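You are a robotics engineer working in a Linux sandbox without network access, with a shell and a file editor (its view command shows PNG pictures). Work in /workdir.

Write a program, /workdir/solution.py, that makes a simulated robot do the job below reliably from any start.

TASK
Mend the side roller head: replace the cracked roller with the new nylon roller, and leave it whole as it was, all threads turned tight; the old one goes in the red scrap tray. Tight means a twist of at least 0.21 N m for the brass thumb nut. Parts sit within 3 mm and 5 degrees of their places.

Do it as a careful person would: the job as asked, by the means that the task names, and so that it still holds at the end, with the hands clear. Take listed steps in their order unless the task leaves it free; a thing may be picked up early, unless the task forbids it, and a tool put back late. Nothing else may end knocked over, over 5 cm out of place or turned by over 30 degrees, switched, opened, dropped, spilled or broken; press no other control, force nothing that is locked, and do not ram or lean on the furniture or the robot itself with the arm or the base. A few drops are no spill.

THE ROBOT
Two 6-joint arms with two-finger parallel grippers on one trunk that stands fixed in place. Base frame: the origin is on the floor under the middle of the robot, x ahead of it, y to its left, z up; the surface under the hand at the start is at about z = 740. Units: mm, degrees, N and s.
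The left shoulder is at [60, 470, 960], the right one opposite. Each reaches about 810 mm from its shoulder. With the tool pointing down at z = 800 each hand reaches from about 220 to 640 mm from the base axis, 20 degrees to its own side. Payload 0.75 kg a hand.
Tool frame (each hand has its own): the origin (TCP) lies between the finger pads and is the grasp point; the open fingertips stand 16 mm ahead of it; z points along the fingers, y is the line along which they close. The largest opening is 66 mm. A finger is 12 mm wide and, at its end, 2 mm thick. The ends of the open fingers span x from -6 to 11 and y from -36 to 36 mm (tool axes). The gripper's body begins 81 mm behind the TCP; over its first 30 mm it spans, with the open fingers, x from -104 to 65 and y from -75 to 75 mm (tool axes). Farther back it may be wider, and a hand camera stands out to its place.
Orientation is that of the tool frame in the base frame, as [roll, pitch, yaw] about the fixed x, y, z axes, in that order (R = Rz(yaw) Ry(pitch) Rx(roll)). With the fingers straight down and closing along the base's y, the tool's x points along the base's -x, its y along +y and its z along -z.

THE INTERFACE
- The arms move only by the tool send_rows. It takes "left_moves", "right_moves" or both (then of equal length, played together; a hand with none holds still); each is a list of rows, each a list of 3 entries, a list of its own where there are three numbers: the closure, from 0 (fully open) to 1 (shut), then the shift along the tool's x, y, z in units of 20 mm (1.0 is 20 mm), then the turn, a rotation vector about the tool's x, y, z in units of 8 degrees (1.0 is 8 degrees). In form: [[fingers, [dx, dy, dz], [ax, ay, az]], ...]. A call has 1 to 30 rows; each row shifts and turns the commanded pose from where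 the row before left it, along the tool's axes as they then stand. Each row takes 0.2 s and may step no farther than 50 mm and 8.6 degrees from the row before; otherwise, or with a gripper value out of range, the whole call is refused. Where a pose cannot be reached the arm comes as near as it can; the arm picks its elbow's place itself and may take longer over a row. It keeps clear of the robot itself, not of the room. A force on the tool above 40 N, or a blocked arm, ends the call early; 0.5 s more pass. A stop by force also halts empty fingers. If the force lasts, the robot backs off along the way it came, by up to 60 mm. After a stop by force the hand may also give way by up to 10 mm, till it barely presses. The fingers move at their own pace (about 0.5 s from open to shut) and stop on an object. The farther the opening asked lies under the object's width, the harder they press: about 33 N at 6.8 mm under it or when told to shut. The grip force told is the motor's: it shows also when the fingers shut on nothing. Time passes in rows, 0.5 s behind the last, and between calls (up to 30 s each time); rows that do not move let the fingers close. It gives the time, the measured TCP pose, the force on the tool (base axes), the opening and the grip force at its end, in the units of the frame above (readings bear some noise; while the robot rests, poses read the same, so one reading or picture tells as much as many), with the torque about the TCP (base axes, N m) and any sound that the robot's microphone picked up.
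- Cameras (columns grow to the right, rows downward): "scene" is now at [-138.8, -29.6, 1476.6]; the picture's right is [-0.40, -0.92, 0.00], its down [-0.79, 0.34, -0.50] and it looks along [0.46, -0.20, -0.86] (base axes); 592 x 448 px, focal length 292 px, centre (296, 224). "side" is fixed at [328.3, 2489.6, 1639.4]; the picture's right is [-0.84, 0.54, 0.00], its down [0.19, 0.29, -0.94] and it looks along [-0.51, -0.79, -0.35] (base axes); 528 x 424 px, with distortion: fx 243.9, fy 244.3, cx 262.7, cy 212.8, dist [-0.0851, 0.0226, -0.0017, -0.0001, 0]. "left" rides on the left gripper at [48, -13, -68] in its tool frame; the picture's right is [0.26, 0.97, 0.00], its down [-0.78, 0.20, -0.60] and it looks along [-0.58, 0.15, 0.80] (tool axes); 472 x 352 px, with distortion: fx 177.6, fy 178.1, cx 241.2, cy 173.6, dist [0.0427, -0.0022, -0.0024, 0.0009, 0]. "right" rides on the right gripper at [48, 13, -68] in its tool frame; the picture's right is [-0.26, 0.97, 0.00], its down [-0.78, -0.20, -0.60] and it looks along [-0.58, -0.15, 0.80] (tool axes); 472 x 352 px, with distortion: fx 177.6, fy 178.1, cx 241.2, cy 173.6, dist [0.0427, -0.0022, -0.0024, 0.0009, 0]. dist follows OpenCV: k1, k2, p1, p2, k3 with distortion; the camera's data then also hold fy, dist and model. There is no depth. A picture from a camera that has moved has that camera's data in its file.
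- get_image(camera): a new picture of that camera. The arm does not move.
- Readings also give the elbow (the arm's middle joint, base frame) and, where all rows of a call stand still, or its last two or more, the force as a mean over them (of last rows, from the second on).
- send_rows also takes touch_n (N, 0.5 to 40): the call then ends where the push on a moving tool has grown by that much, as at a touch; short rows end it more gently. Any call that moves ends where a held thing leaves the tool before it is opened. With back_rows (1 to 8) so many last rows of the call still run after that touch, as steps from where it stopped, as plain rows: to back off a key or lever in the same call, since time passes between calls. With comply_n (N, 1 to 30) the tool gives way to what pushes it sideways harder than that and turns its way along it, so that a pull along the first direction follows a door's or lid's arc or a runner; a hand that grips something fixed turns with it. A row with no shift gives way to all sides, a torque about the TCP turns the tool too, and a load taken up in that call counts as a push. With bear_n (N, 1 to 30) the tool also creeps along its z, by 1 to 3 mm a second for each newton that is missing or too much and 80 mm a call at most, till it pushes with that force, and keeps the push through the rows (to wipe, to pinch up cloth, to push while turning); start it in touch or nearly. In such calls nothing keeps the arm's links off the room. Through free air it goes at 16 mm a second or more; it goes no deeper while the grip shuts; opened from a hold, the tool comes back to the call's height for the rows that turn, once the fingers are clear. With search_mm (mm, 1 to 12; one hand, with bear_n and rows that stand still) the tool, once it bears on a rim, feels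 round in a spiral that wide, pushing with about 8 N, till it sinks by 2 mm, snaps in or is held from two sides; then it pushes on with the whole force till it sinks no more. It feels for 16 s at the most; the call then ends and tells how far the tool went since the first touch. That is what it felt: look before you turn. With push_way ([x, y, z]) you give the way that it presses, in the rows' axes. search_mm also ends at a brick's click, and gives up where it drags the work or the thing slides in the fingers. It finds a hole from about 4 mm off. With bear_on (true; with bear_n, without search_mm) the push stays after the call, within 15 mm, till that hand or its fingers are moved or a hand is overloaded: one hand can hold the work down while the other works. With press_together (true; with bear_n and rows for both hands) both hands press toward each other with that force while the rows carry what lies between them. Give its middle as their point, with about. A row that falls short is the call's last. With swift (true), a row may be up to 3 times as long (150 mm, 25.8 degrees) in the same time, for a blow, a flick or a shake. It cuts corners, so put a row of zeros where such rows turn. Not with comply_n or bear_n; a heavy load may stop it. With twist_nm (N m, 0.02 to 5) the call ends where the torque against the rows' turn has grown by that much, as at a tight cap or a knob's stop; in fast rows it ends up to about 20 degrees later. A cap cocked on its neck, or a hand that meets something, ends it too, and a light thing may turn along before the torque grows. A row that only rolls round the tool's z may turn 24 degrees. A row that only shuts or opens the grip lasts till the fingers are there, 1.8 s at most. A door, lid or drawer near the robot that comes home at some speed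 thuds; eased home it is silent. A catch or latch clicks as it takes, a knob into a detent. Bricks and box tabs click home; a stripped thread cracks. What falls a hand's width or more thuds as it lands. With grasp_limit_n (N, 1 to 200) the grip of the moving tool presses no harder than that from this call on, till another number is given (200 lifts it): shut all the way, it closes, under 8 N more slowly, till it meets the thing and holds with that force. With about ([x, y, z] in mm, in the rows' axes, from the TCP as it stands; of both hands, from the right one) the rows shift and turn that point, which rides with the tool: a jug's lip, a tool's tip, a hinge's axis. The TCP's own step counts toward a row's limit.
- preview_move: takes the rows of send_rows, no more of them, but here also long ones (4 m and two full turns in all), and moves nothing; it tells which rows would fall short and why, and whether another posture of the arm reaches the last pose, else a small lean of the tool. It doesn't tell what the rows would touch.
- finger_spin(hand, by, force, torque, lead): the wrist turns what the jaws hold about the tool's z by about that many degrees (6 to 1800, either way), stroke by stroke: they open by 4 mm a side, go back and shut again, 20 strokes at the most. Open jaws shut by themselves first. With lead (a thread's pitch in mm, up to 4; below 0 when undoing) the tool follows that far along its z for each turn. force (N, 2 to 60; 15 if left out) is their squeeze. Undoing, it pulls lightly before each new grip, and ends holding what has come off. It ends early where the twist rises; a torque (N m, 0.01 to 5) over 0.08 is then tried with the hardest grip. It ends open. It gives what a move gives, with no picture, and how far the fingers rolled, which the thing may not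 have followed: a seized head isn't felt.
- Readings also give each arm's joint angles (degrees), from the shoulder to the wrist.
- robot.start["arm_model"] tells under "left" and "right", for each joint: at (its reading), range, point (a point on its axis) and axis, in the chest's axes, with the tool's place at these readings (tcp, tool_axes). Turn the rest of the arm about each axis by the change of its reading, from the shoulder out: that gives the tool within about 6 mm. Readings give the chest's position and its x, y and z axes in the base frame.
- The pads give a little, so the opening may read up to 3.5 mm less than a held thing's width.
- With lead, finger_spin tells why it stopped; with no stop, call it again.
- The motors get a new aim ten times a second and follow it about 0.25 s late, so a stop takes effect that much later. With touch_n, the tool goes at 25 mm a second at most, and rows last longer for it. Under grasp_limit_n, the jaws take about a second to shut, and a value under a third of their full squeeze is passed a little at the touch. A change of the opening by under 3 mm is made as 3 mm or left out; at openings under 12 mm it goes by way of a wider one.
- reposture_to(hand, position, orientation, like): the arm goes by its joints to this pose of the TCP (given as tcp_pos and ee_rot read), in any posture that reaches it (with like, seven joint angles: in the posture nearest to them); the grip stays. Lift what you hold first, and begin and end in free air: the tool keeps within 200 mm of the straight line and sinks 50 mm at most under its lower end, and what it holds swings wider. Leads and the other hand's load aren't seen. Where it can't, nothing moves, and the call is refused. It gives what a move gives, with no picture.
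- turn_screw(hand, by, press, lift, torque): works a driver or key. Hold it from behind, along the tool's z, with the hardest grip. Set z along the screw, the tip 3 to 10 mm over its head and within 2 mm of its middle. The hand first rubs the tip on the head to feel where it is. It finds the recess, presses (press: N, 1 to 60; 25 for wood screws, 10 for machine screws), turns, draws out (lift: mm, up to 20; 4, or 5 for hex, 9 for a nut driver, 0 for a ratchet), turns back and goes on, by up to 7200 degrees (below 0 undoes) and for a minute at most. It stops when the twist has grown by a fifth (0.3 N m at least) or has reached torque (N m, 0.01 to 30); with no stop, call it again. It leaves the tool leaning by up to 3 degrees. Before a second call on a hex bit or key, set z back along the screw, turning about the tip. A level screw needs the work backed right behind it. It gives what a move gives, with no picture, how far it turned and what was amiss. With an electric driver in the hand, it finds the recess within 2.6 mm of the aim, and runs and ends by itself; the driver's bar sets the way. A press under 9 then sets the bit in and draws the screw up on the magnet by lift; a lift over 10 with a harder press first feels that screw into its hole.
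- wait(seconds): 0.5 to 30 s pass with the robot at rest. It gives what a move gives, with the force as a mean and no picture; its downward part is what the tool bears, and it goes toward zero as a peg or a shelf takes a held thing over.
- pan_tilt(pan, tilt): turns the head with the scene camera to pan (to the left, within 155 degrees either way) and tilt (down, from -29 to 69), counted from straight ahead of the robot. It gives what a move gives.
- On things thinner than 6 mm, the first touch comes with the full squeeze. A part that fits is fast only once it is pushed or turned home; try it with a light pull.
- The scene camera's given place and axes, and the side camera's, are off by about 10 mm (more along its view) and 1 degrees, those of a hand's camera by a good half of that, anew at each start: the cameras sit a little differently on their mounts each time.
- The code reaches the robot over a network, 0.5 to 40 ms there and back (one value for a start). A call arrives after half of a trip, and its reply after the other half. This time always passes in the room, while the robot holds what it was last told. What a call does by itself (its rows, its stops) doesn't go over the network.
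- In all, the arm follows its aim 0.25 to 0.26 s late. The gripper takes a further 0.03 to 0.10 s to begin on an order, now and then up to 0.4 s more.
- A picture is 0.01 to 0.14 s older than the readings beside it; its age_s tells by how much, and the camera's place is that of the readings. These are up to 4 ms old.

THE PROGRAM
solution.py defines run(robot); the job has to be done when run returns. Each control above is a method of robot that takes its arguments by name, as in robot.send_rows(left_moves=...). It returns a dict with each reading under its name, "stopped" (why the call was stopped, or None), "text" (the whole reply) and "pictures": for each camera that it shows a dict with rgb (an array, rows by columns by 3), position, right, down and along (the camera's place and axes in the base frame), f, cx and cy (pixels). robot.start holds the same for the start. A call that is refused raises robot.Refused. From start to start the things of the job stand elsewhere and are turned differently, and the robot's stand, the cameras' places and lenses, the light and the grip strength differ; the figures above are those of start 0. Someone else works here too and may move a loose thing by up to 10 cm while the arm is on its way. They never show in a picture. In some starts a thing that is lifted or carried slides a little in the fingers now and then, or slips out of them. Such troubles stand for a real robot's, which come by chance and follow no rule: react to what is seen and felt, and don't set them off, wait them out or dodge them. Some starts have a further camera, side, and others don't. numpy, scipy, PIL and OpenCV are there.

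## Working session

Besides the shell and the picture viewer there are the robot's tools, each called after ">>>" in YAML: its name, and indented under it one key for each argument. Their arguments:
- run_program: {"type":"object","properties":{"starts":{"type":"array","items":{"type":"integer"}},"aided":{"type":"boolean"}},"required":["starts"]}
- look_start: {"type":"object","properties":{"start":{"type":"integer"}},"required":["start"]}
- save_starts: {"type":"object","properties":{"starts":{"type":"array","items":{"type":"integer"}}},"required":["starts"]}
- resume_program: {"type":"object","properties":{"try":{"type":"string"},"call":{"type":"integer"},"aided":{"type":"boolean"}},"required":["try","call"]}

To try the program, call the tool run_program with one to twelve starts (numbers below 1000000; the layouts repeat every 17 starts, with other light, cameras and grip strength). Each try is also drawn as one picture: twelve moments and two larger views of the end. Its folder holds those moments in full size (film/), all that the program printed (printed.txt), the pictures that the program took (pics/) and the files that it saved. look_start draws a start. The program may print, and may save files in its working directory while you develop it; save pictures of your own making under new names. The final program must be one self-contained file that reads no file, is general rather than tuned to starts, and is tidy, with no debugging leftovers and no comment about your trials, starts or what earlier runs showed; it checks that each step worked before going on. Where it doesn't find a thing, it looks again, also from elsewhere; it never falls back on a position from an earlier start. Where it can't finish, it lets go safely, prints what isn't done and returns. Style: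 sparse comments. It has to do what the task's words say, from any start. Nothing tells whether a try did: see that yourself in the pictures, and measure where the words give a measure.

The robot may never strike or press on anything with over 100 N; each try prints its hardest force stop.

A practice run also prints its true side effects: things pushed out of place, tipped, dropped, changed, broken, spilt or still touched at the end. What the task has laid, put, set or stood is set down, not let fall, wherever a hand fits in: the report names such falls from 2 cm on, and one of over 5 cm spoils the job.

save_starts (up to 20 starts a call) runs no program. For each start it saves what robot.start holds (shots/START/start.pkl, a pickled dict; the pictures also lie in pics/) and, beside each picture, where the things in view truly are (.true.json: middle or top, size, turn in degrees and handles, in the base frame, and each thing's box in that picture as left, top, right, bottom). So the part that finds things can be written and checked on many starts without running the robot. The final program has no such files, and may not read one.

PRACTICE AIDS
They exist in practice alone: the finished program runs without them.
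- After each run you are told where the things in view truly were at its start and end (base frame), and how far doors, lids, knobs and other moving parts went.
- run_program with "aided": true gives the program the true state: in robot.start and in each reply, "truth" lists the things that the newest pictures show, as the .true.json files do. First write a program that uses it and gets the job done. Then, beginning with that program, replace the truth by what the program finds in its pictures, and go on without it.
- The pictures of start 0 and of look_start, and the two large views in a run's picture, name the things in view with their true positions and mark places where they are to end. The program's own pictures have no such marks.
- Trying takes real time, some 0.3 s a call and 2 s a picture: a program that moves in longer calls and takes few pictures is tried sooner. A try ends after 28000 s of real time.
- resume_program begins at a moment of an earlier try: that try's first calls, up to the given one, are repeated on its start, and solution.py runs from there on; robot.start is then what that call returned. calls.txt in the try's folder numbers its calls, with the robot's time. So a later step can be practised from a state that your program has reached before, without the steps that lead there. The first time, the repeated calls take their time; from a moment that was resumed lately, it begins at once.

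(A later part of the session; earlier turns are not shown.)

View /workdir/tmp/sc0.png

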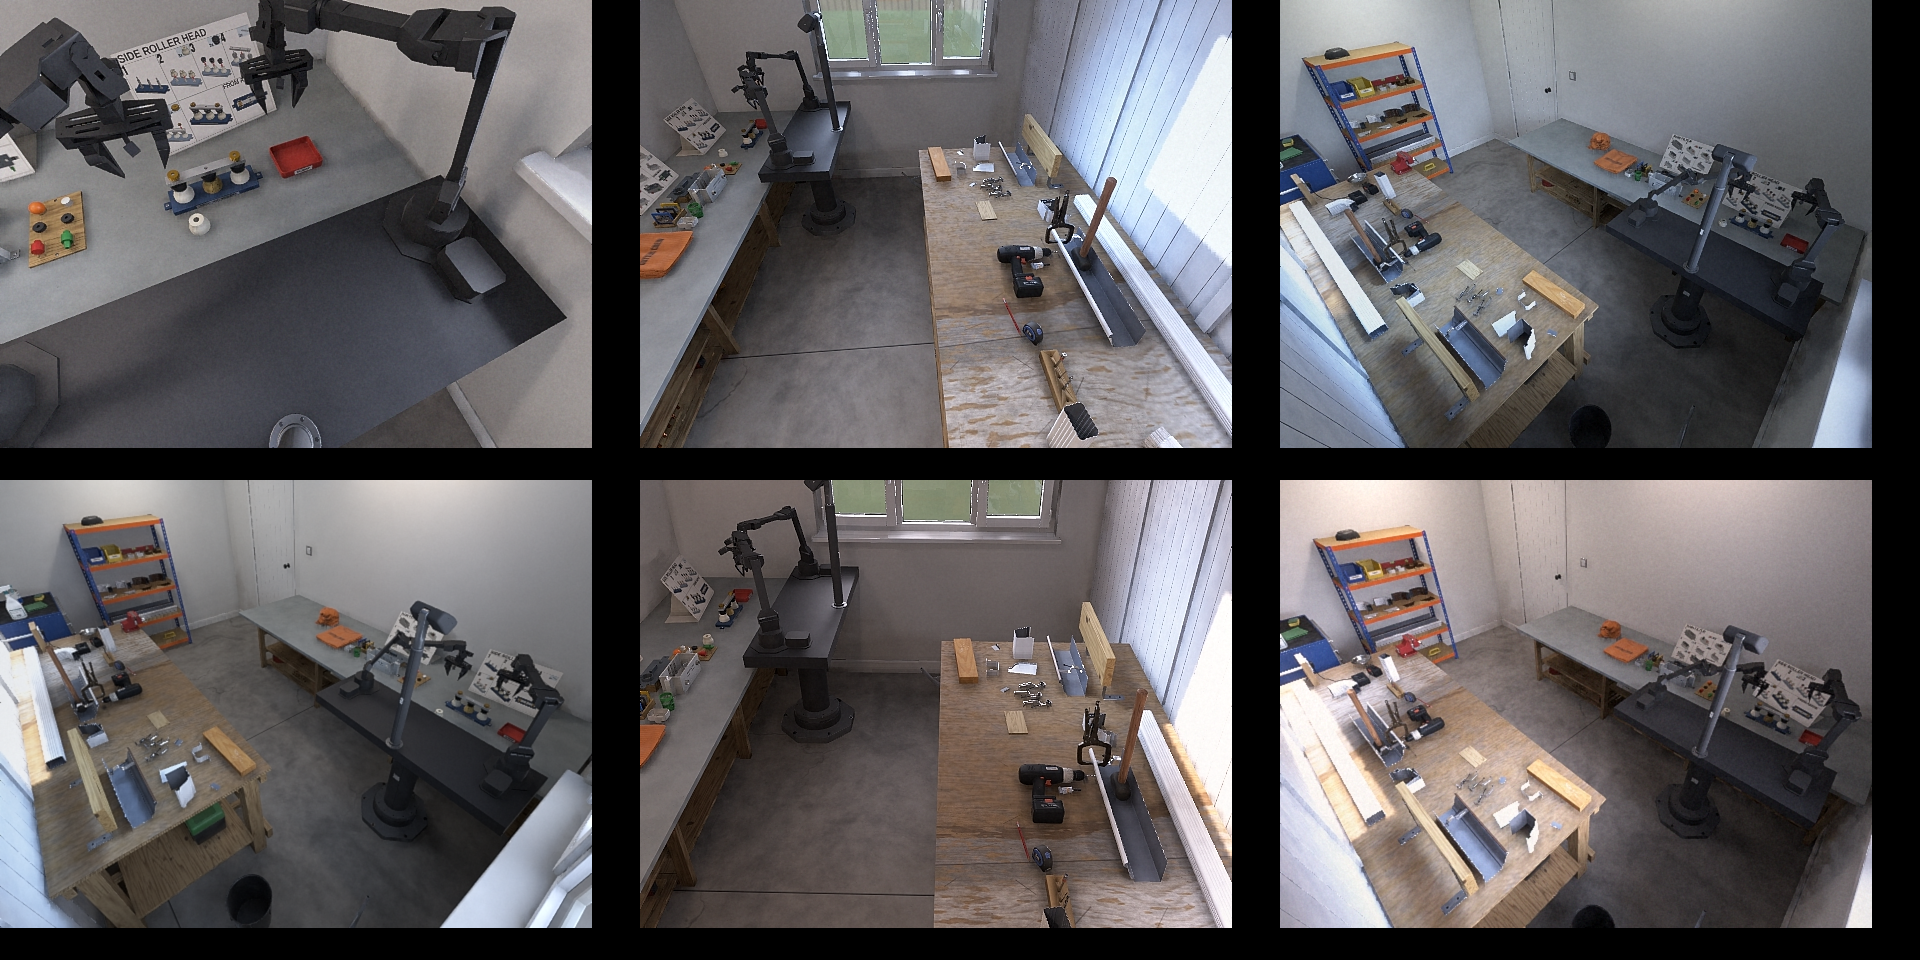

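View /workdir/tmp/sc1.png

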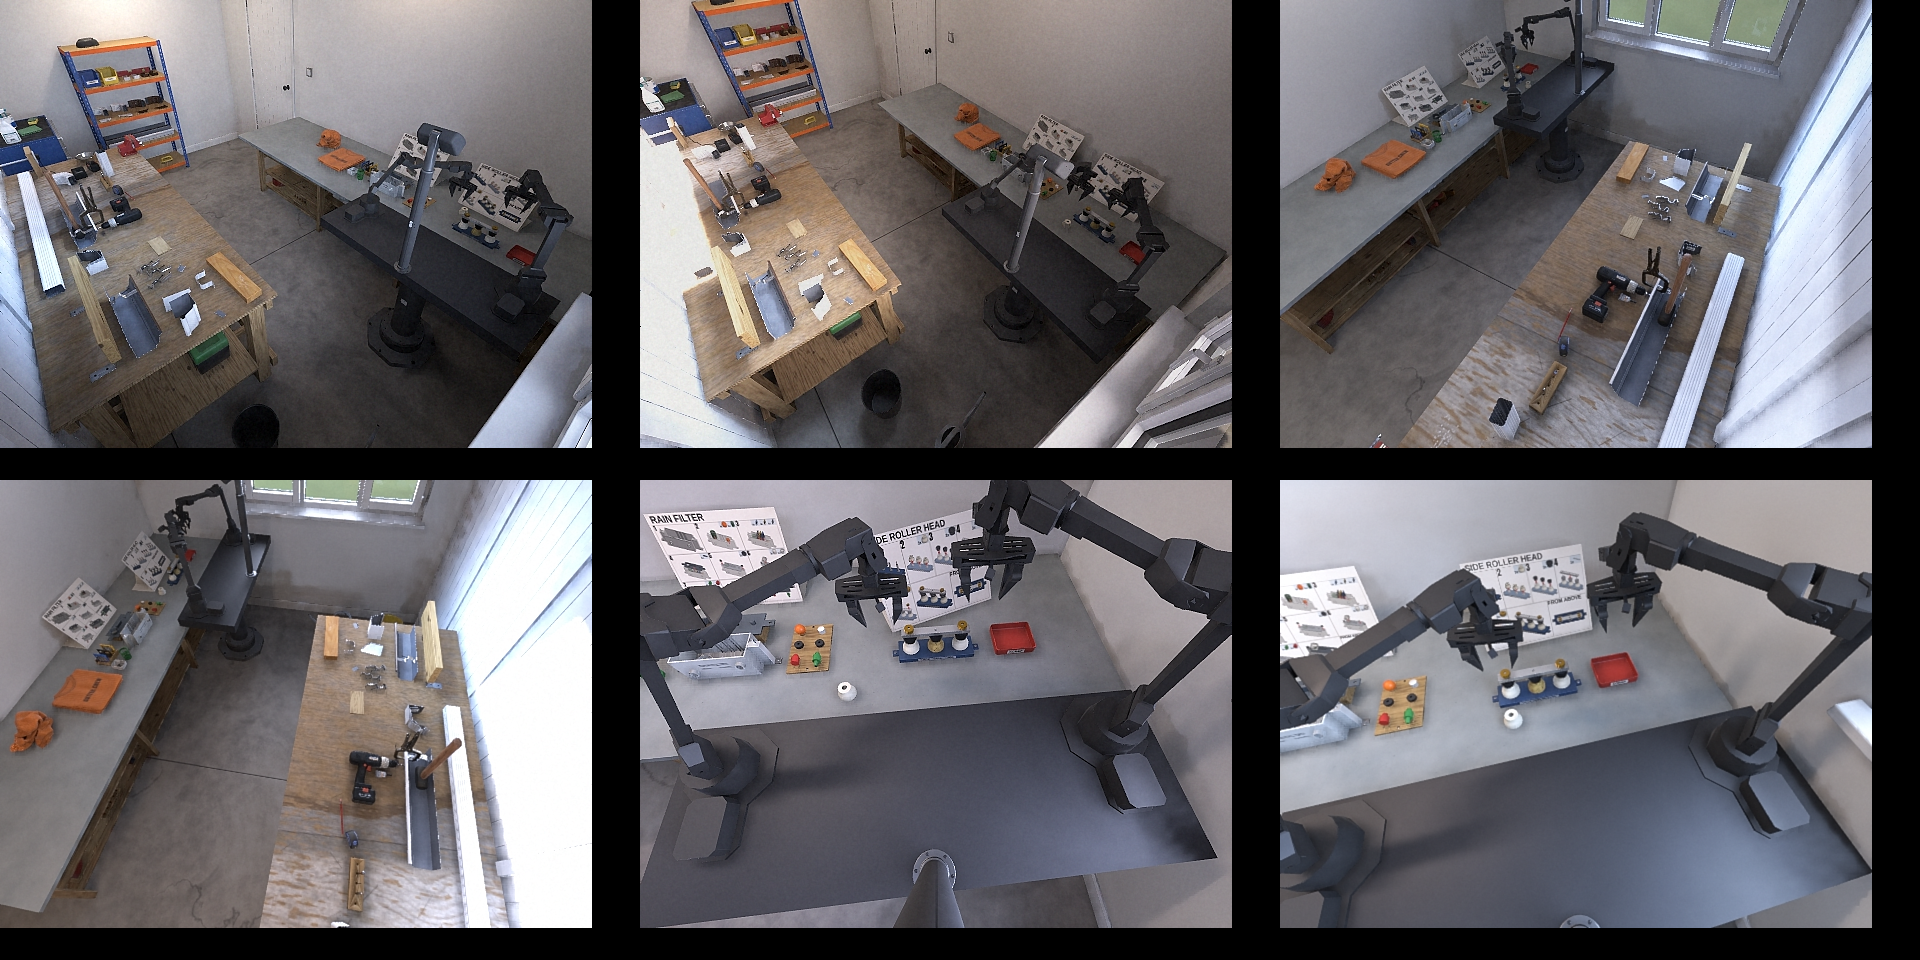

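View /workdir/tmp/sc2.png

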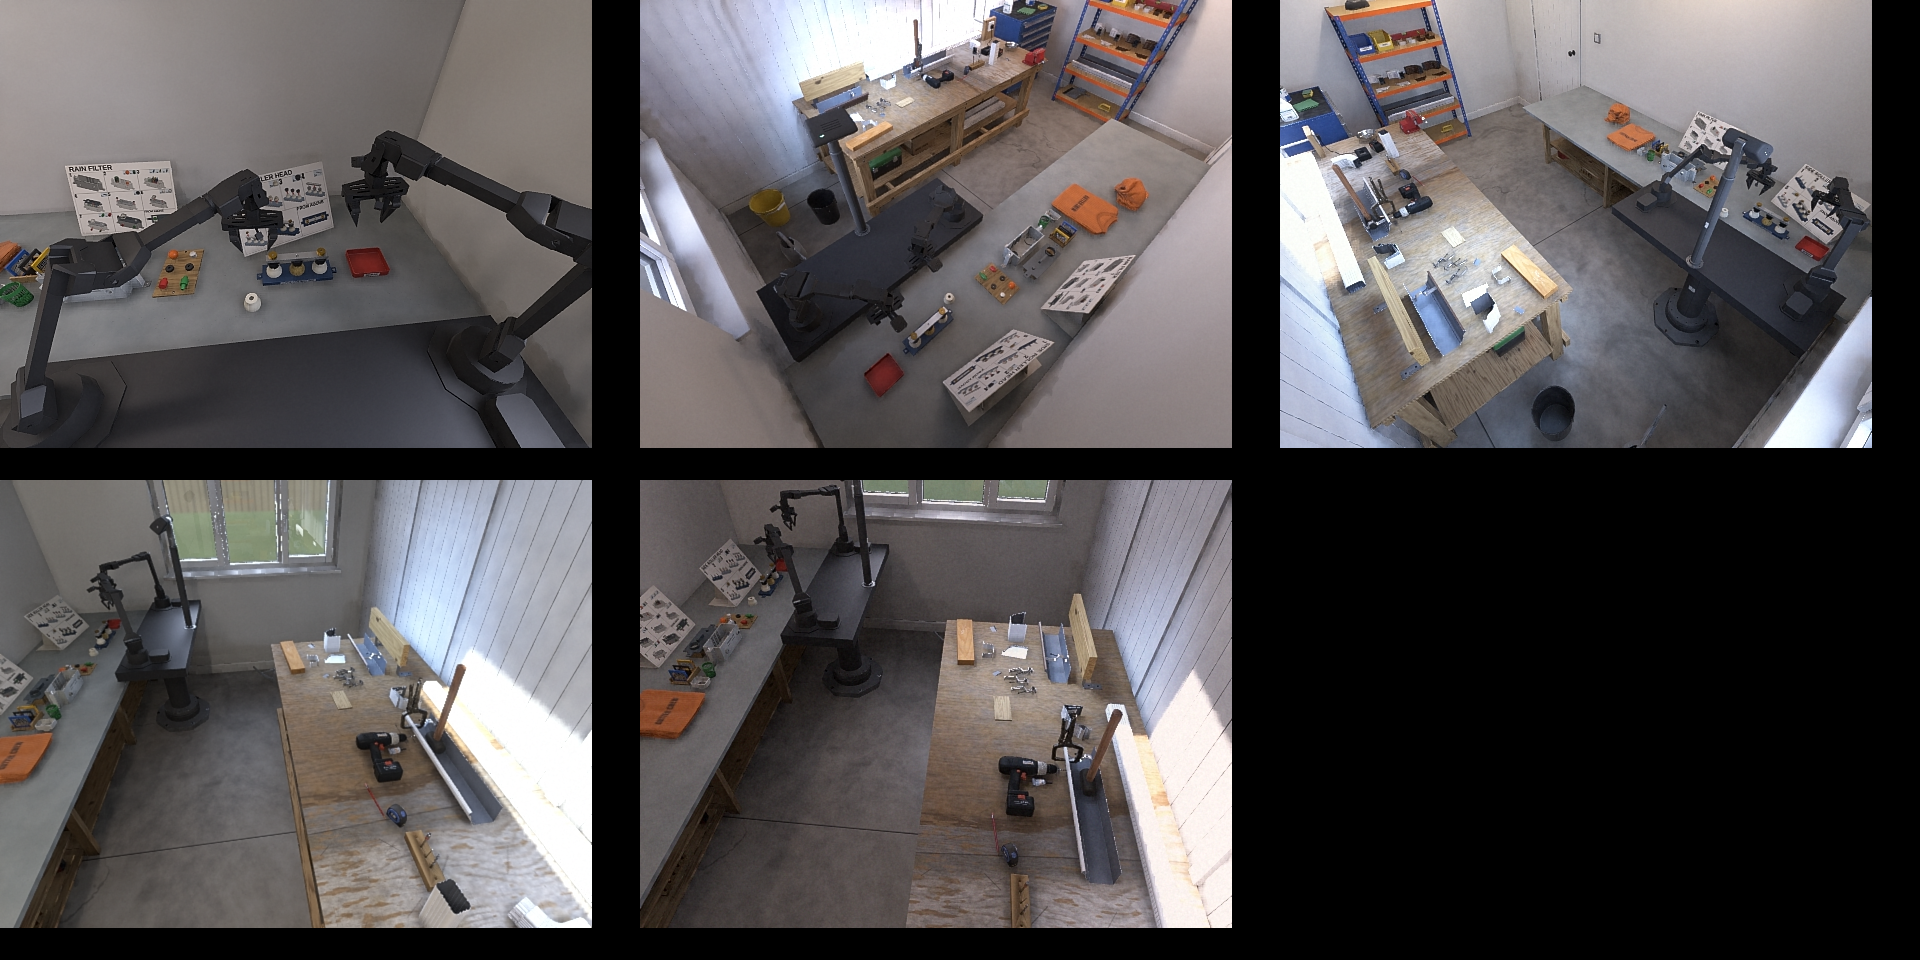

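View /workdir/tmp/z0.png

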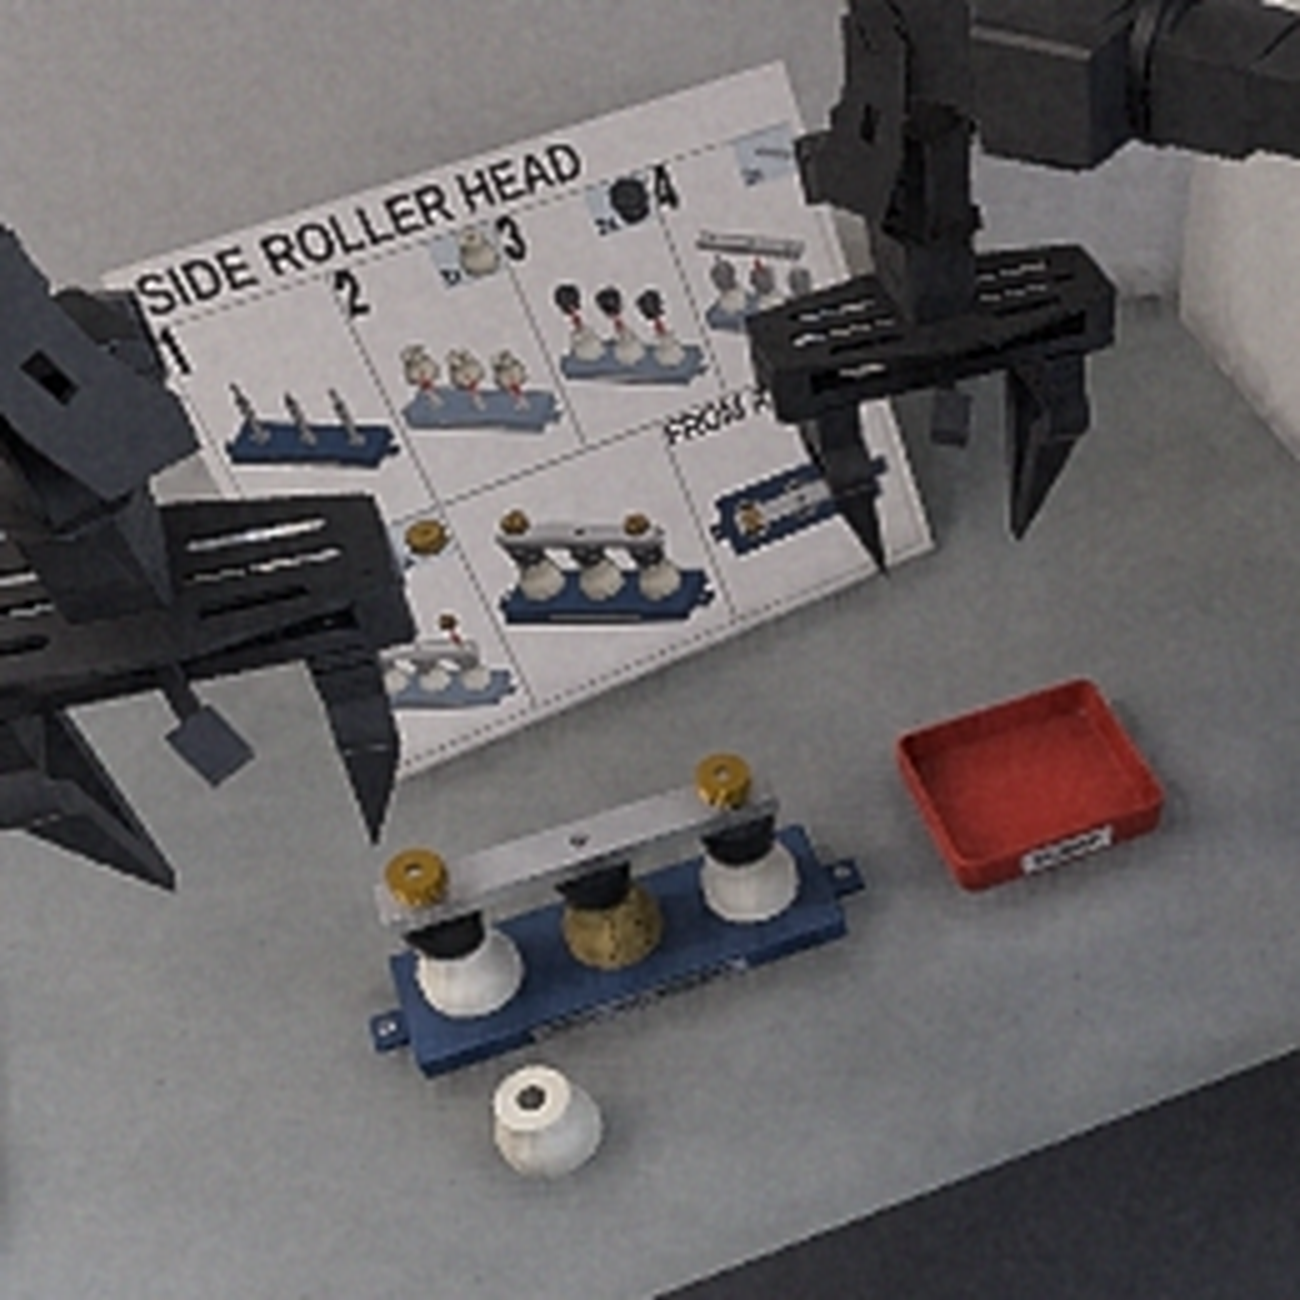

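```bash
cd /workdir; python3 -c "
import pickle, json, numpy as np
from PIL import Image
S=[pickle.load(open(f'shots/{i}/start.pkl','rb'))['pictures'] for i in range(17)]
for k in range(3):
    W=Image.new('RGB',(472*4,352*3))
    for j,i in enumerate(range(k*6,min(17,k*6+6))):
        W.paste(Image.fromarray(S[i]['right']['rgb']),((j%2)*944,(j//2)*352))
        W.paste(Image.fromarray(S[i]['left']['rgb']),((j%2)*944+472,(j//2)*352))
    W.save(f'tmp/h{k}.png')
for i in range(17):
    for c in ('left','right'):
        p=S[i][c]; print(i,c,p['f'],p['fy'],p['cx'],p['cy'],p['dist'])
"
```

```text
0 left 177.6 178.1 241.2 173.6 [ 0.0427 -0.0022 -0.0024  0.0009  0.    ]
0 right 177.6 178.1 241.2 173.6 [ 0.0427 -0.0022 -0.0024  0.0009  0.    ]
1 left 177.6 178.1 241.2 173.6 [ 0.0427 -0.0022 -0.0024  0.0009  0.    ]
1 right 177.6 178.1 241.2 173.6 [ 0.0427 -0.0022 -0.0024  0.0009  0.    ]
2 left 177.6 178.1 241.2 173.6 [ 0.0427 -0.0022 -0.0024  0.0009  0.    ]
2 right 177.6 178.1 241.2 173.6 [ 0.0427 -0.0022 -0.0024  0.0009  0.    ]
3 left 177.6 178.1 241.2 173.6 [ 0.0427 -0.0022 -0.0024  0.0009  0.    ]
3 right 177.6 178.1 241.2 173.6 [ 0.0427 -0.0022 -0.0024  0.0009  0.    ]
4 left 177.6 178.1 241.2 173.6 [ 0.0427 -0.0022 -0.0024  0.0009  0.    ]
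4 right 177.6 178.1 241.2 173.6 [ 0.0427 -0.0022 -0.0024  0.0009  0.    ]
5 left 177.6 178.1 241.2 173.6 [ 0.0427 -0.0022 -0.0024  0.0009  0.    ]
5 right 177.6 178.1 241.2 173.6 [ 0.0427 -0.0022 -0.0024  0.0009  0.    ]
6 left 177.6 178.1 241.2 173.6 [ 0.0427 -0.0022 -0.0024  0.0009  0.    ]
6 right 177.6 178.1 241.2 173.6 [ 0.0427 -0.0022 -0.0024  0.0009  0.    ]
7 left 177.6 178.1 241.2 173.6 [ 0.0427 -0.0022 -0.0024  0.0009  0.    ]
7 right 177.6 178.1 241.2 173.6 [ 0.0427 -0.0022 -0.0024  0.0009  0.    ]
8 left 177.6 178.1 241.2 173.6 [ 0.0427 -0.0022 -0.0024  0.0009  0.    ]
8 right 177.6 178.1 241.2 173.6 [ 0.0427 -0.0022 -0.0024  0.0009  0.    ]
9 left 177.6 178.1 241.2 173.6 [ 0.0427 -0.0022 -0.0024  0.0009  0.    ]
9 right 177.6 178.1 241.2 173.6 [ 0.0427 -0.0022 -0.0024  0.0009  0.    ]
10 left 177.6 178.1 241.2 173.6 [ 0.0427 -0.0022 -0.0024  0.0009  0.    ]
10 right 177.6 178.1 241.2 173.6 [ 0.0427 -0.0022 -0.0024  0.0009  0.    ]
11 left 177.6 178.1 241.2 173.6 [ 0.0427 -0.0022 -0.0024  0.0009  0.    ]
11 right 177.6 178.1 241.2 173.6 [ 0.0427 -0.0022 -0.0024  0.0009  0.    ]
12 left 177.6 178.1 241.2 173.6 [ 0.0427 -0.0022 -0.0024  0.0009  0.    ]
12 right 177.6 178.1 241.2 173.6 [ 0.0427 -0.0022 -0.0024  0.0009  0.    ]
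13 left 177.6 178.1 241.2 173.6 [ 0.0427 -0.0022 -0.0024  0.0009  0.    ]
13 right 177.6 178.1 241.2 173.6 [ 0.0427 -0.0022 -0.0024  0.0009  0.    ]
14 left 177.6 178.1 241.2 173.6 [ 0.0427 -0.0022 -0.0024  0.0009  0.    ]
14 right 177.6 178.1 241.2 173.6 [ 0.0427 -0.0022 -0.0024  0.0009  0.    ]
15 left 177.6 178.1 241.2 173.6 [ 0.0427 -0.0022 -0.0024  0.0009  0.    ]
15 right 177.6 178.1 241.2 173.6 [ 0.0427 -0.0022 -0.0024  0.0009  0.    ]
16 left 177.6 178.1 241.2 173.6 [ 0.0427 -0.0022 -0.0024  0.0009  0.    ]
16 right 177.6 178.1 241.2 173.6 [ 0.0427 -0.0022 -0.0024  0.0009  0.    ]
```

View /workdir/tmp/h0.png

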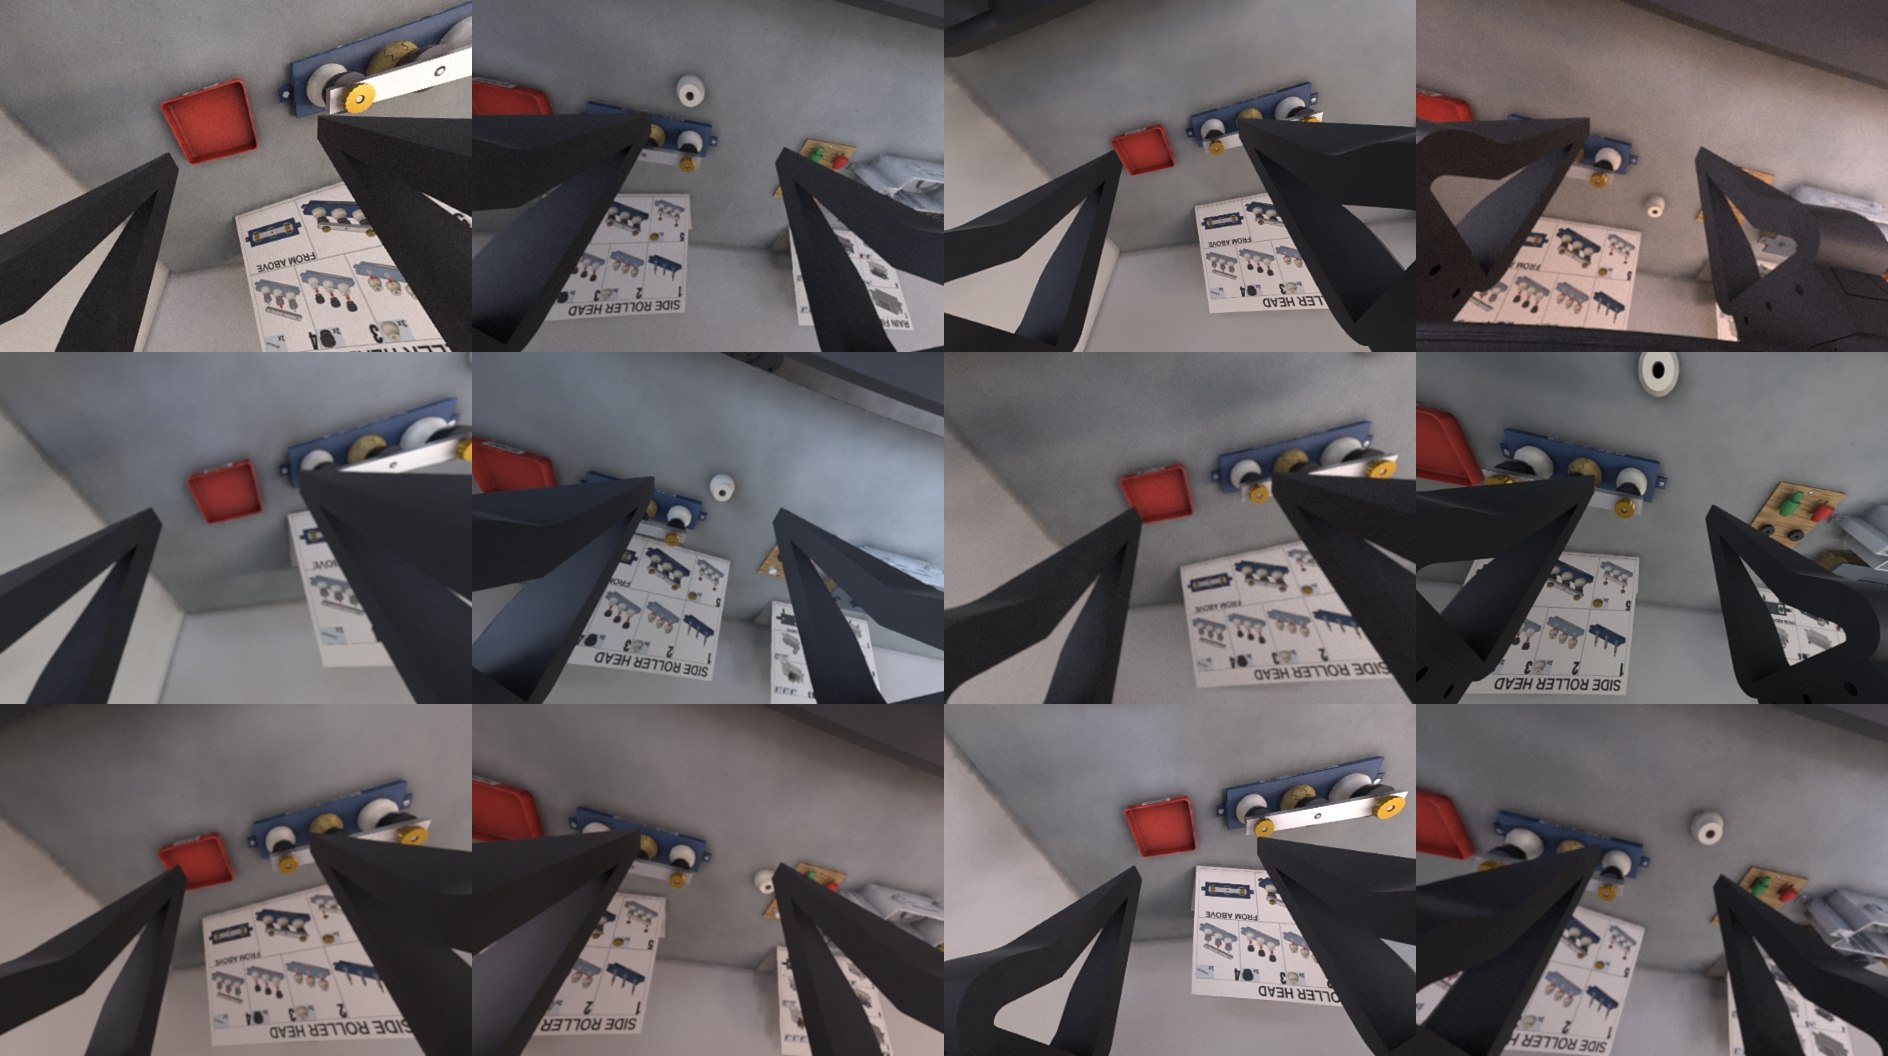

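View /workdir/tmp/h1.png

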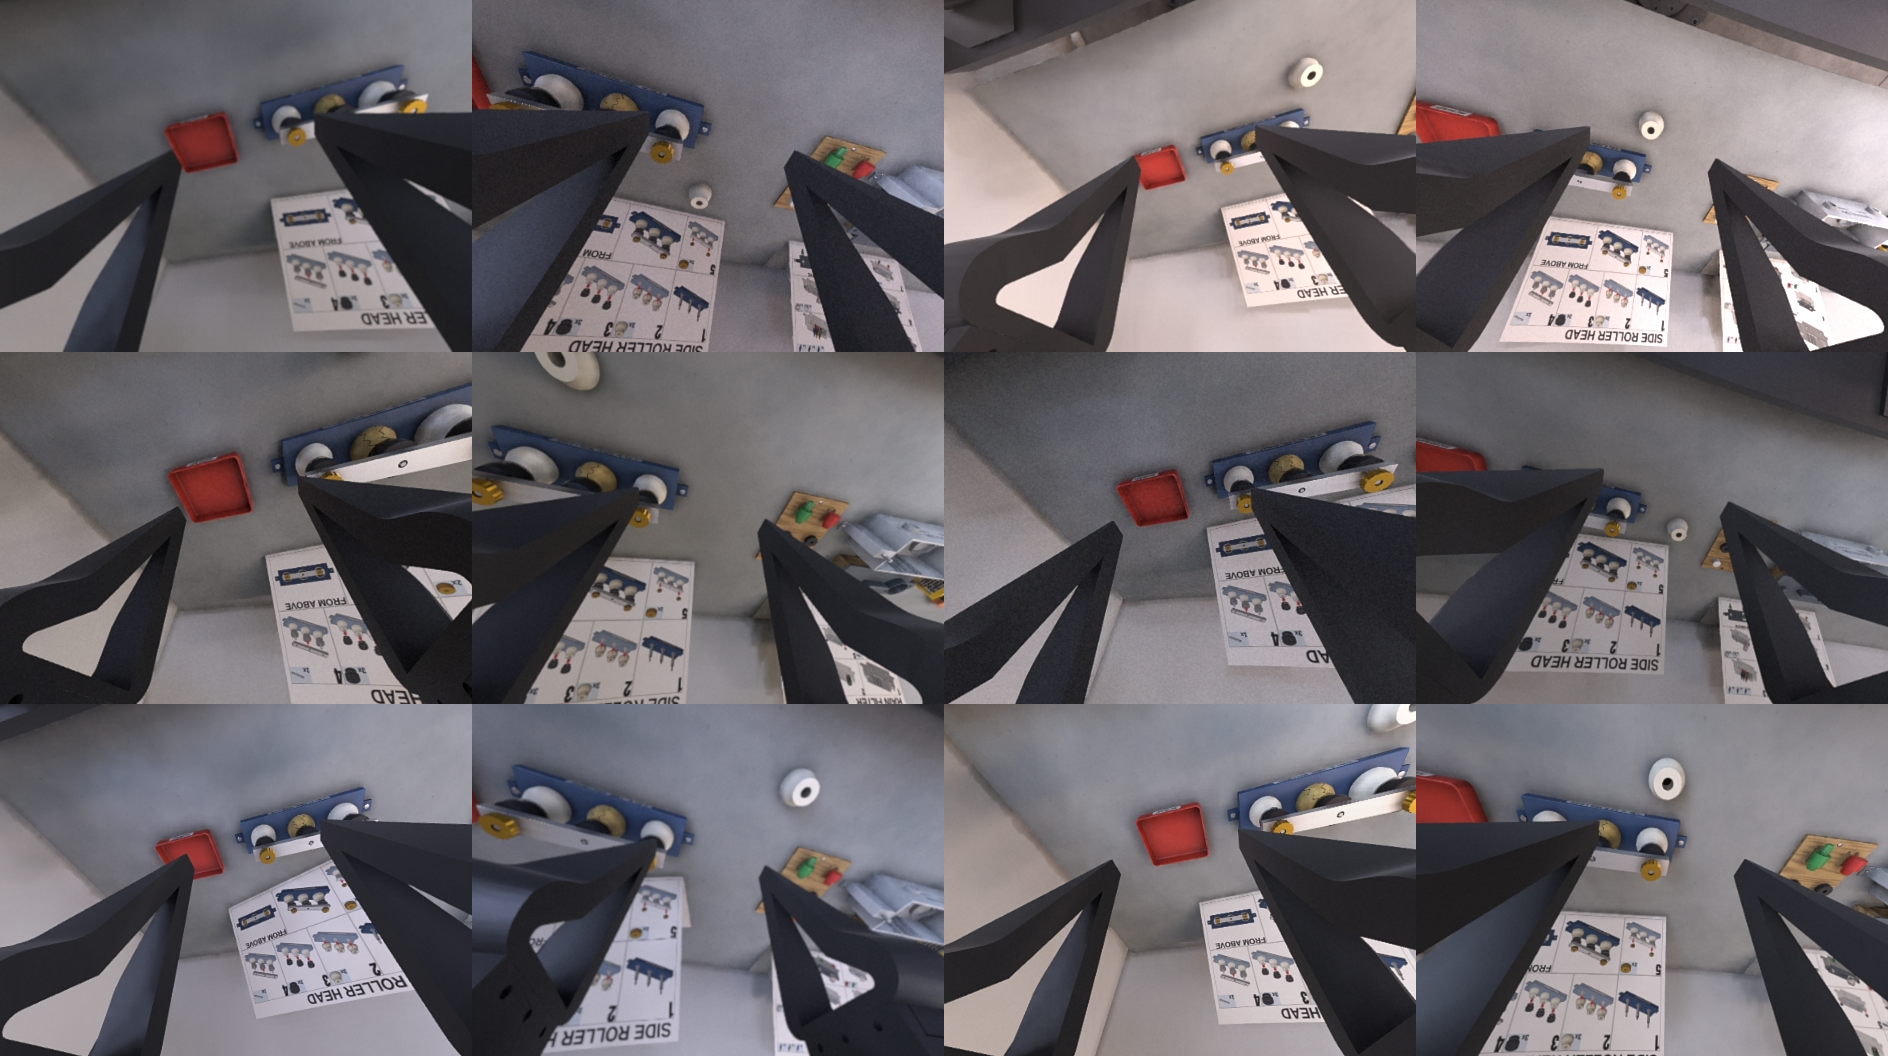

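View /workdir/tmp/h2.png

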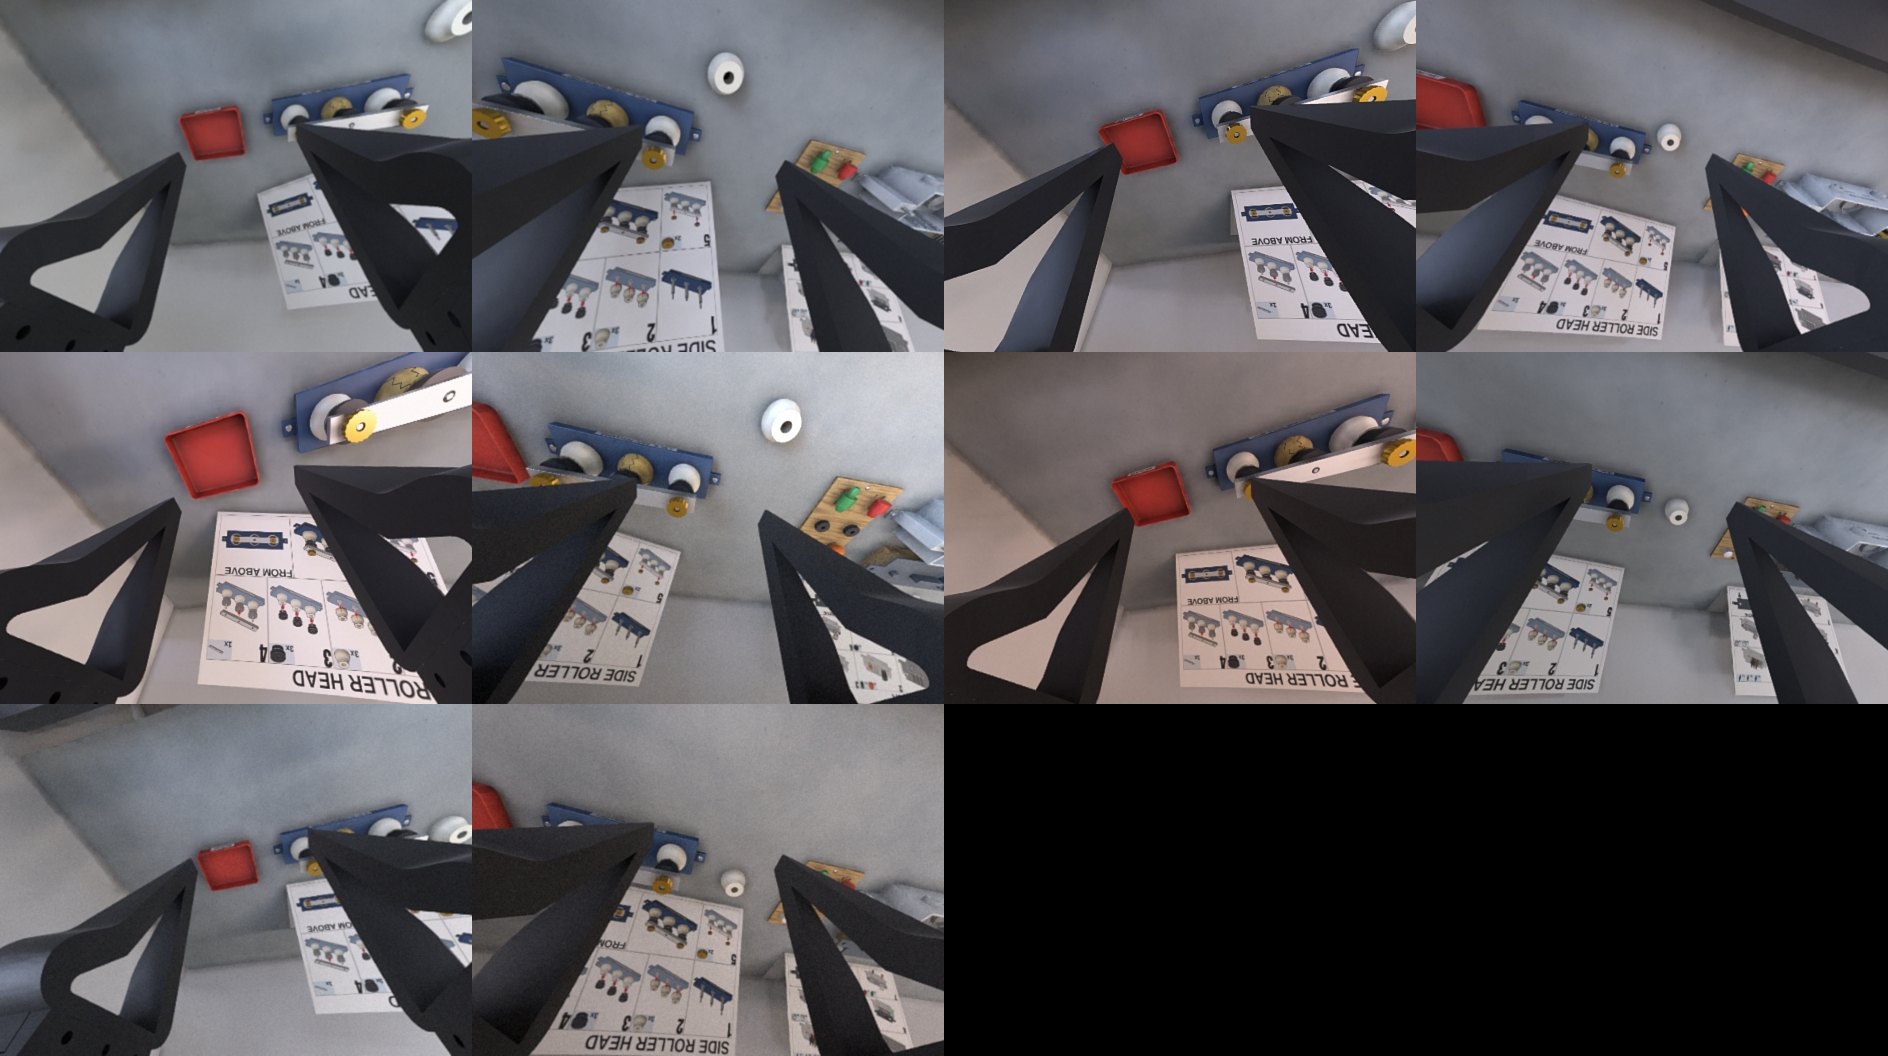

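```bash
cd /workdir; cat > tmp/a.py <<'E'
import pickle, json, numpy as np
from scipy.spatial.transform import Rotation as Rot
np.set_printoptions(precision=2,suppress=True,linewidth=200)
for i in range(17):
    s=pickle.load(open(f'shots/{i}/start.pkl','rb'))
    for c in ('left','right'):
        p=s['pictures'][c]
        R=Rot.from_euler('xyz',s[c+'_ee_rot'],degrees=True).as_matrix()
        t=np.array(s[c+'_tcp_pos'])
        print(i,c,R.T@(p['position']-t),R.T@p['right'],R.T@p['along'])
E
python3 tmp/a.py; cat shots/0/pics/000_right.true.json; for i in $(seq 0 16); do python3 - <<E
import json
d={}
for c in ('scene','left','right','side'):
    for t in json.load(open('shots/$i/pics/000_%s.true.json'%c))['things']:
        if t['name'] in ('roller leaflet',) or (t['name']=='nylon roller' and t['centre'][2]<770) or t['name'] in('tie bar',): d[t['name']]=(t['centre'],t['yaw'])
        else: d.setdefault('other',set()).add(t['name'])
o=d.pop('other')
print($i,d, o if $i<2 else '')
E
done
```

```text
0 left [ 47.63 -12.32 -68.05] [ 0.25  0.97 -0.  ] [-0.58  0.15  0.8 ]
0 right [ 47.58  12.57 -67.74] [-0.26  0.97 -0.  ] [-0.58 -0.15  0.8 ]
1 left [ 48.09 -12.74 -67.88] [0.25 0.97 0.  ] [-0.58  0.15  0.8 ]
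1 right [ 47.37  12.43 -67.96] [-0.26  0.97 -0.  ] [-0.58 -0.15  0.8 ]
2 left [ 47.65 -12.27 -68.3 ] [0.26 0.97 0.  ] [-0.58  0.15  0.8 ]
2 right [ 47.83  12.45 -67.79] [-0.26  0.97  0.  ] [-0.58 -0.15  0.8 ]
3 left [ 47.76 -12.5  -67.91] [ 0.25  0.97 -0.  ] [-0.58  0.15  0.8 ]
3 right [ 47.59  12.67 -67.94] [-0.26  0.97 -0.  ] [-0.58 -0.15  0.8 ]
4 left [ 47.65 -12.81 -68.18] [0.26 0.97 0.  ] [-0.58  0.15  0.8 ]
4 right [ 47.57  12.63 -67.97] [-0.26  0.97 -0.  ] [-0.58 -0.15  0.8 ]
5 left [ 47.43 -12.38 -68.19] [ 0.26  0.97 -0.  ] [-0.58  0.15  0.8 ]
5 right [ 47.61  12.78 -68.02] [-0.26  0.97  0.  ] [-0.58 -0.15  0.8 ]
6 left [ 47.67 -12.41 -68.28] [0.26 0.97 0.  ] [-0.58  0.15  0.8 ]
6 right [ 47.69  12.37 -67.84] [-0.25  0.97  0.  ] [-0.58 -0.15  0.8 ]
7 left [ 47.73 -12.69 -68.27] [ 0.26  0.97 -0.  ] [-0.58  0.15  0.8 ]
7 right [ 47.37  12.57 -67.72] [-0.26  0.97 -0.  ] [-0.58 -0.15  0.8 ]
8 left [ 47.65 -12.93 -68.15] [ 0.25  0.97 -0.  ] [-0.58  0.15  0.8 ]
8 right [ 47.36  12.65 -67.94] [-0.26  0.97 -0.  ] [-0.58 -0.15  0.8 ]
9 left [ 47.33 -12.43 -67.93] [0.26 0.97 0.  ] [-0.58  0.15  0.8 ]
9 right [ 47.64  12.85 -68.12] [-0.25  0.97  0.  ] [-0.58 -0.15  0.8 ]
10 left [ 47.66 -12.73 -68.16] [0.26 0.97 0.  ] [-0.58  0.15  0.8 ]
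10 right [ 47.45  12.55 -68.12] [-0.26  0.97  0.  ] [-0.57 -0.15  0.8 ]
11 left [ 47.44 -12.59 -68.19] [ 0.26  0.97 -0.  ] [-0.58  0.15  0.8 ]
11 right [ 47.47  12.65 -67.84] [-0.25  0.97 -0.  ] [-0.58 -0.15  0.8 ]
12 left [ 47.75 -12.61 -68.27] [0.25 0.97 0.  ] [-0.58  0.15  0.8 ]
12 right [ 47.29  12.57 -67.94] [-0.26  0.97  0.  ] [-0.58 -0.15  0.8 ]
13 left [ 47.43 -12.89 -68.48] [ 0.26  0.97 -0.  ] [-0.58  0.15  0.8 ]
13 right [ 47.25  12.33 -67.94] [-0.26  0.97 -0.  ] [-0.58 -0.15  0.8 ]
14 left [ 47.47 -12.61 -68.39] [ 0.26  0.97 -0.  ] [-0.58  0.15  0.8 ]
14 right [ 47.59  12.57 -68.04] [-0.26  0.97 -0.  ] [-0.58 -0.15  0.8 ]
15 left [ 47.93 -12.59 -68.27] [ 0.26  0.97 -0.  ] [-0.58  0.15  0.8 ]
15 right [ 47.78  12.67 -67.83] [-0.26  0.97  0.  ] [-0.58 -0.15  0.8 ]
16 left [ 47.65 -12.52 -68.07] [ 0.26  0.97 -0.  ] [-0.58  0.15  0.8 ]
16 right [ 47.43  12.47 -67.88] [-0.26  0.97 -0.  ] [-0.58 -0.15  0.8 ]
{"time_s": 0.0, "things": [{"name": "nylon roller", "centre": [450.0, 65.0, 784.0], "size": [56.0, 56.0, 40.0], "yaw": -90.0, "tilt": 0, "foot_top_z": [764.0, 804.0], "box": [438, 13, 498, 50]}, {"name": "steel roller", "centre": [450.0, 65.0, 818.0], "size": [46.0, 46.0, 28.0], "yaw": -90.0, "tilt": 0, "foot_top_z": [804.0, 832.0], "box": [481, 26, 497, 41]}, {"name": "nylon roller", "centre": [344.0, 52.0, 760.0], "size": [56.0, 56.0, 40.0], "yaw": 110.0, "tilt": 0, "foot_top_z": [740.0, 780.0]}, {"name": "steel roller", "centre": [450.0, -20.0, 818.0], "size": [46.0, 46.0, 28.0], "yaw": -90.0, "tilt": 0, "foot_top_z": [804.0, 832.0], "box": [395, 44, 455, 93]}, {"name": "nylon roller", "centre": [450.0, -105.0, 784.0], "size": [56.0, 56.0, 40.0], "yaw": -90.0, "tilt": 0, "foot_top_z": [764.0, 804.0], "box": [306, 63, 347, 107]}, {"name": "steel roller", "centre":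 [450.0, -105.0, 818.0], "size": [46.0, 46.0, 28.0], "yaw": -90.0, "tilt": 0, "foot_top_z": [804.0, 832.0], "box": [323, 71, 365, 114]}, {"name": "tie bar", "centre": [450.0, -20.0, 839.0], "size": [220.0, 28.0, 12.0], "yaw": -90.0, "tilt": 0, "foot_top_z": [833.0, 845.0], "box": [326, 36, 497, 114]}, {"name": "brass thumb nut", "centre": [450.0, 65.0, 853.0], "size": [30.0, 30.0, 16.0], "yaw": -90.0, "tilt": 0, "foot_top_z": [845.0, 861.0]}, {"name": "brass thumb nut", "centre": [450.0, -105.0, 853.0], "size": [30.0, 30.0, 16.0], "yaw": -90.0, "tilt": 0, "foot_top_z": [845.0, 861.0], "box": [340, 81, 376, 114]}, {"name": "cracked roller", "centre": [450.0, -20.0, 784.0], "size": [56.0, 56.0, 40.0], "yaw": -90.0, "tilt": 0, "foot_top_z": [764.0, 804.0], "box": [366, 40, 420, 77]}, {"name": "former scrap", "top": [465.0, -295.0, 744.0], "size": [134.0, 114.0], "yaw": -90.0}, {"name": "red scrap tray", "centre": [465.0, -295.0, 755.0], "size": [140.0, 120.0, 30.0], "yaw": -90.0, "tilt": 0, "foot_top_z": [740.0, 770.0], "box": [160, 77, 258, 165]}, {"name": "roller leaflet", "centre": [774.0, -105.0, 873.0], "size": [420.0, 193.0, 265.0], "yaw": -80.0, "tilt": 0, "foot_top_z": [740.0, 1005.0], "box": [235, 180, 498, 364]}]}0 {'nylon roller': ([344.0, 52.0, 760.0], 110.0), 'tie bar': ([450.0, -20.0, 839.0], -90.0), 'roller leaflet': ([774.0, -105.0, 873.0], -80.0)} {'cracked roller', 'nylon roller', 'brass thumb nut', 'former scrap', 'red scrap tray', 'steel roller'}
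1 {'nylon roller': ([576.0, 161.0, 760.0], 5.0), 'tie bar': ([450.0, -70.0, 839.0], -90.0)} {'nylon roller', 'red scrap tray', 'hose spigot', 'cracked roller', 'steel roller', 'brass thumb nut', 'former scrap'}
2 {'nylon roller': ([403.0, 45.0, 760.0], -115.0), 'tie bar': ([500.0, -120.0, 839.0], -90.0)} 
3 {'nylon roller': ([286.0, 33.0, 760.0], 145.0), 'tie bar': ([450.0, -70.0, 839.0], -90.0)} 
4 {'nylon roller': ([471.0, 291.0, 760.0], 99.0), 'tie bar': ([450.0, -20.0, 839.0], -90.0)} 
5 {'nylon roller': ([338.0, 68.0, 760.0], -166.0), 'tie bar': ([450.0, -170.0, 839.0], -90.0)} 
6 {'nylon roller': ([617.0, 103.0, 760.0], 130.0), 'tie bar': ([450.0, -70.0, 839.0], -90.0)} 
7 {'nylon roller': ([378.0, 53.0, 760.0], 25.0), 'tie bar': ([500.0, -70.0, 839.0], -90.0)} 
8 {'nylon roller': ([304.0, -39.0, 760.0], 97.0), 'tie bar': ([450.0, -20.0, 839.0], -90.0)} 
9 {'nylon roller': ([483.0, 229.0, 760.0], -70.0), 'tie bar': ([450.0, -20.0, 839.0], -90.0), 'roller leaflet': ([663.0, 23.0, 873.0], -86.0)} 
10 {'nylon roller': ([303.0, 232.0, 760.0], 49.0), 'tie bar': ([450.0, -70.0, 839.0], -90.0)} 
11 {'nylon roller': ([350.0, 74.0, 760.0], 55.0), 'tie bar': ([450.0, -20.0, 839.0], -90.0)} 
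12 {'nylon roller': ([338.0, 94.0, 760.0], -35.0), 'tie bar': ([450.0, -70.0, 839.0], -90.0), 'roller leaflet': ([710.0, -37.0, 873.0], -71.0)} 
13 {'nylon roller': ([400.0, 114.0, 760.0], 136.0), 'tie bar': ([450.0, -70.0, 839.0], -90.0)} 
14 {'nylon roller': ([333.0, 153.0, 760.0], -20.0), 'tie bar': ([450.0, -70.0, 839.0], -90.0), 'roller leaflet': ([724.0, -206.0, 873.0], -105.0)} 
15 {'nylon roller': ([466.0, 149.0, 760.0], 89.0), 'tie bar': ([450.0, -70.0, 839.0], -90.0)} 
16 {'nylon roller': ([541.0, 160.0, 760.0], 70.0), 'tie bar': ([500.0, -70.0, 839.0], -90.0), 'roller leaflet': ([719.0, 5.0, 873.0], -92.0)} 
```

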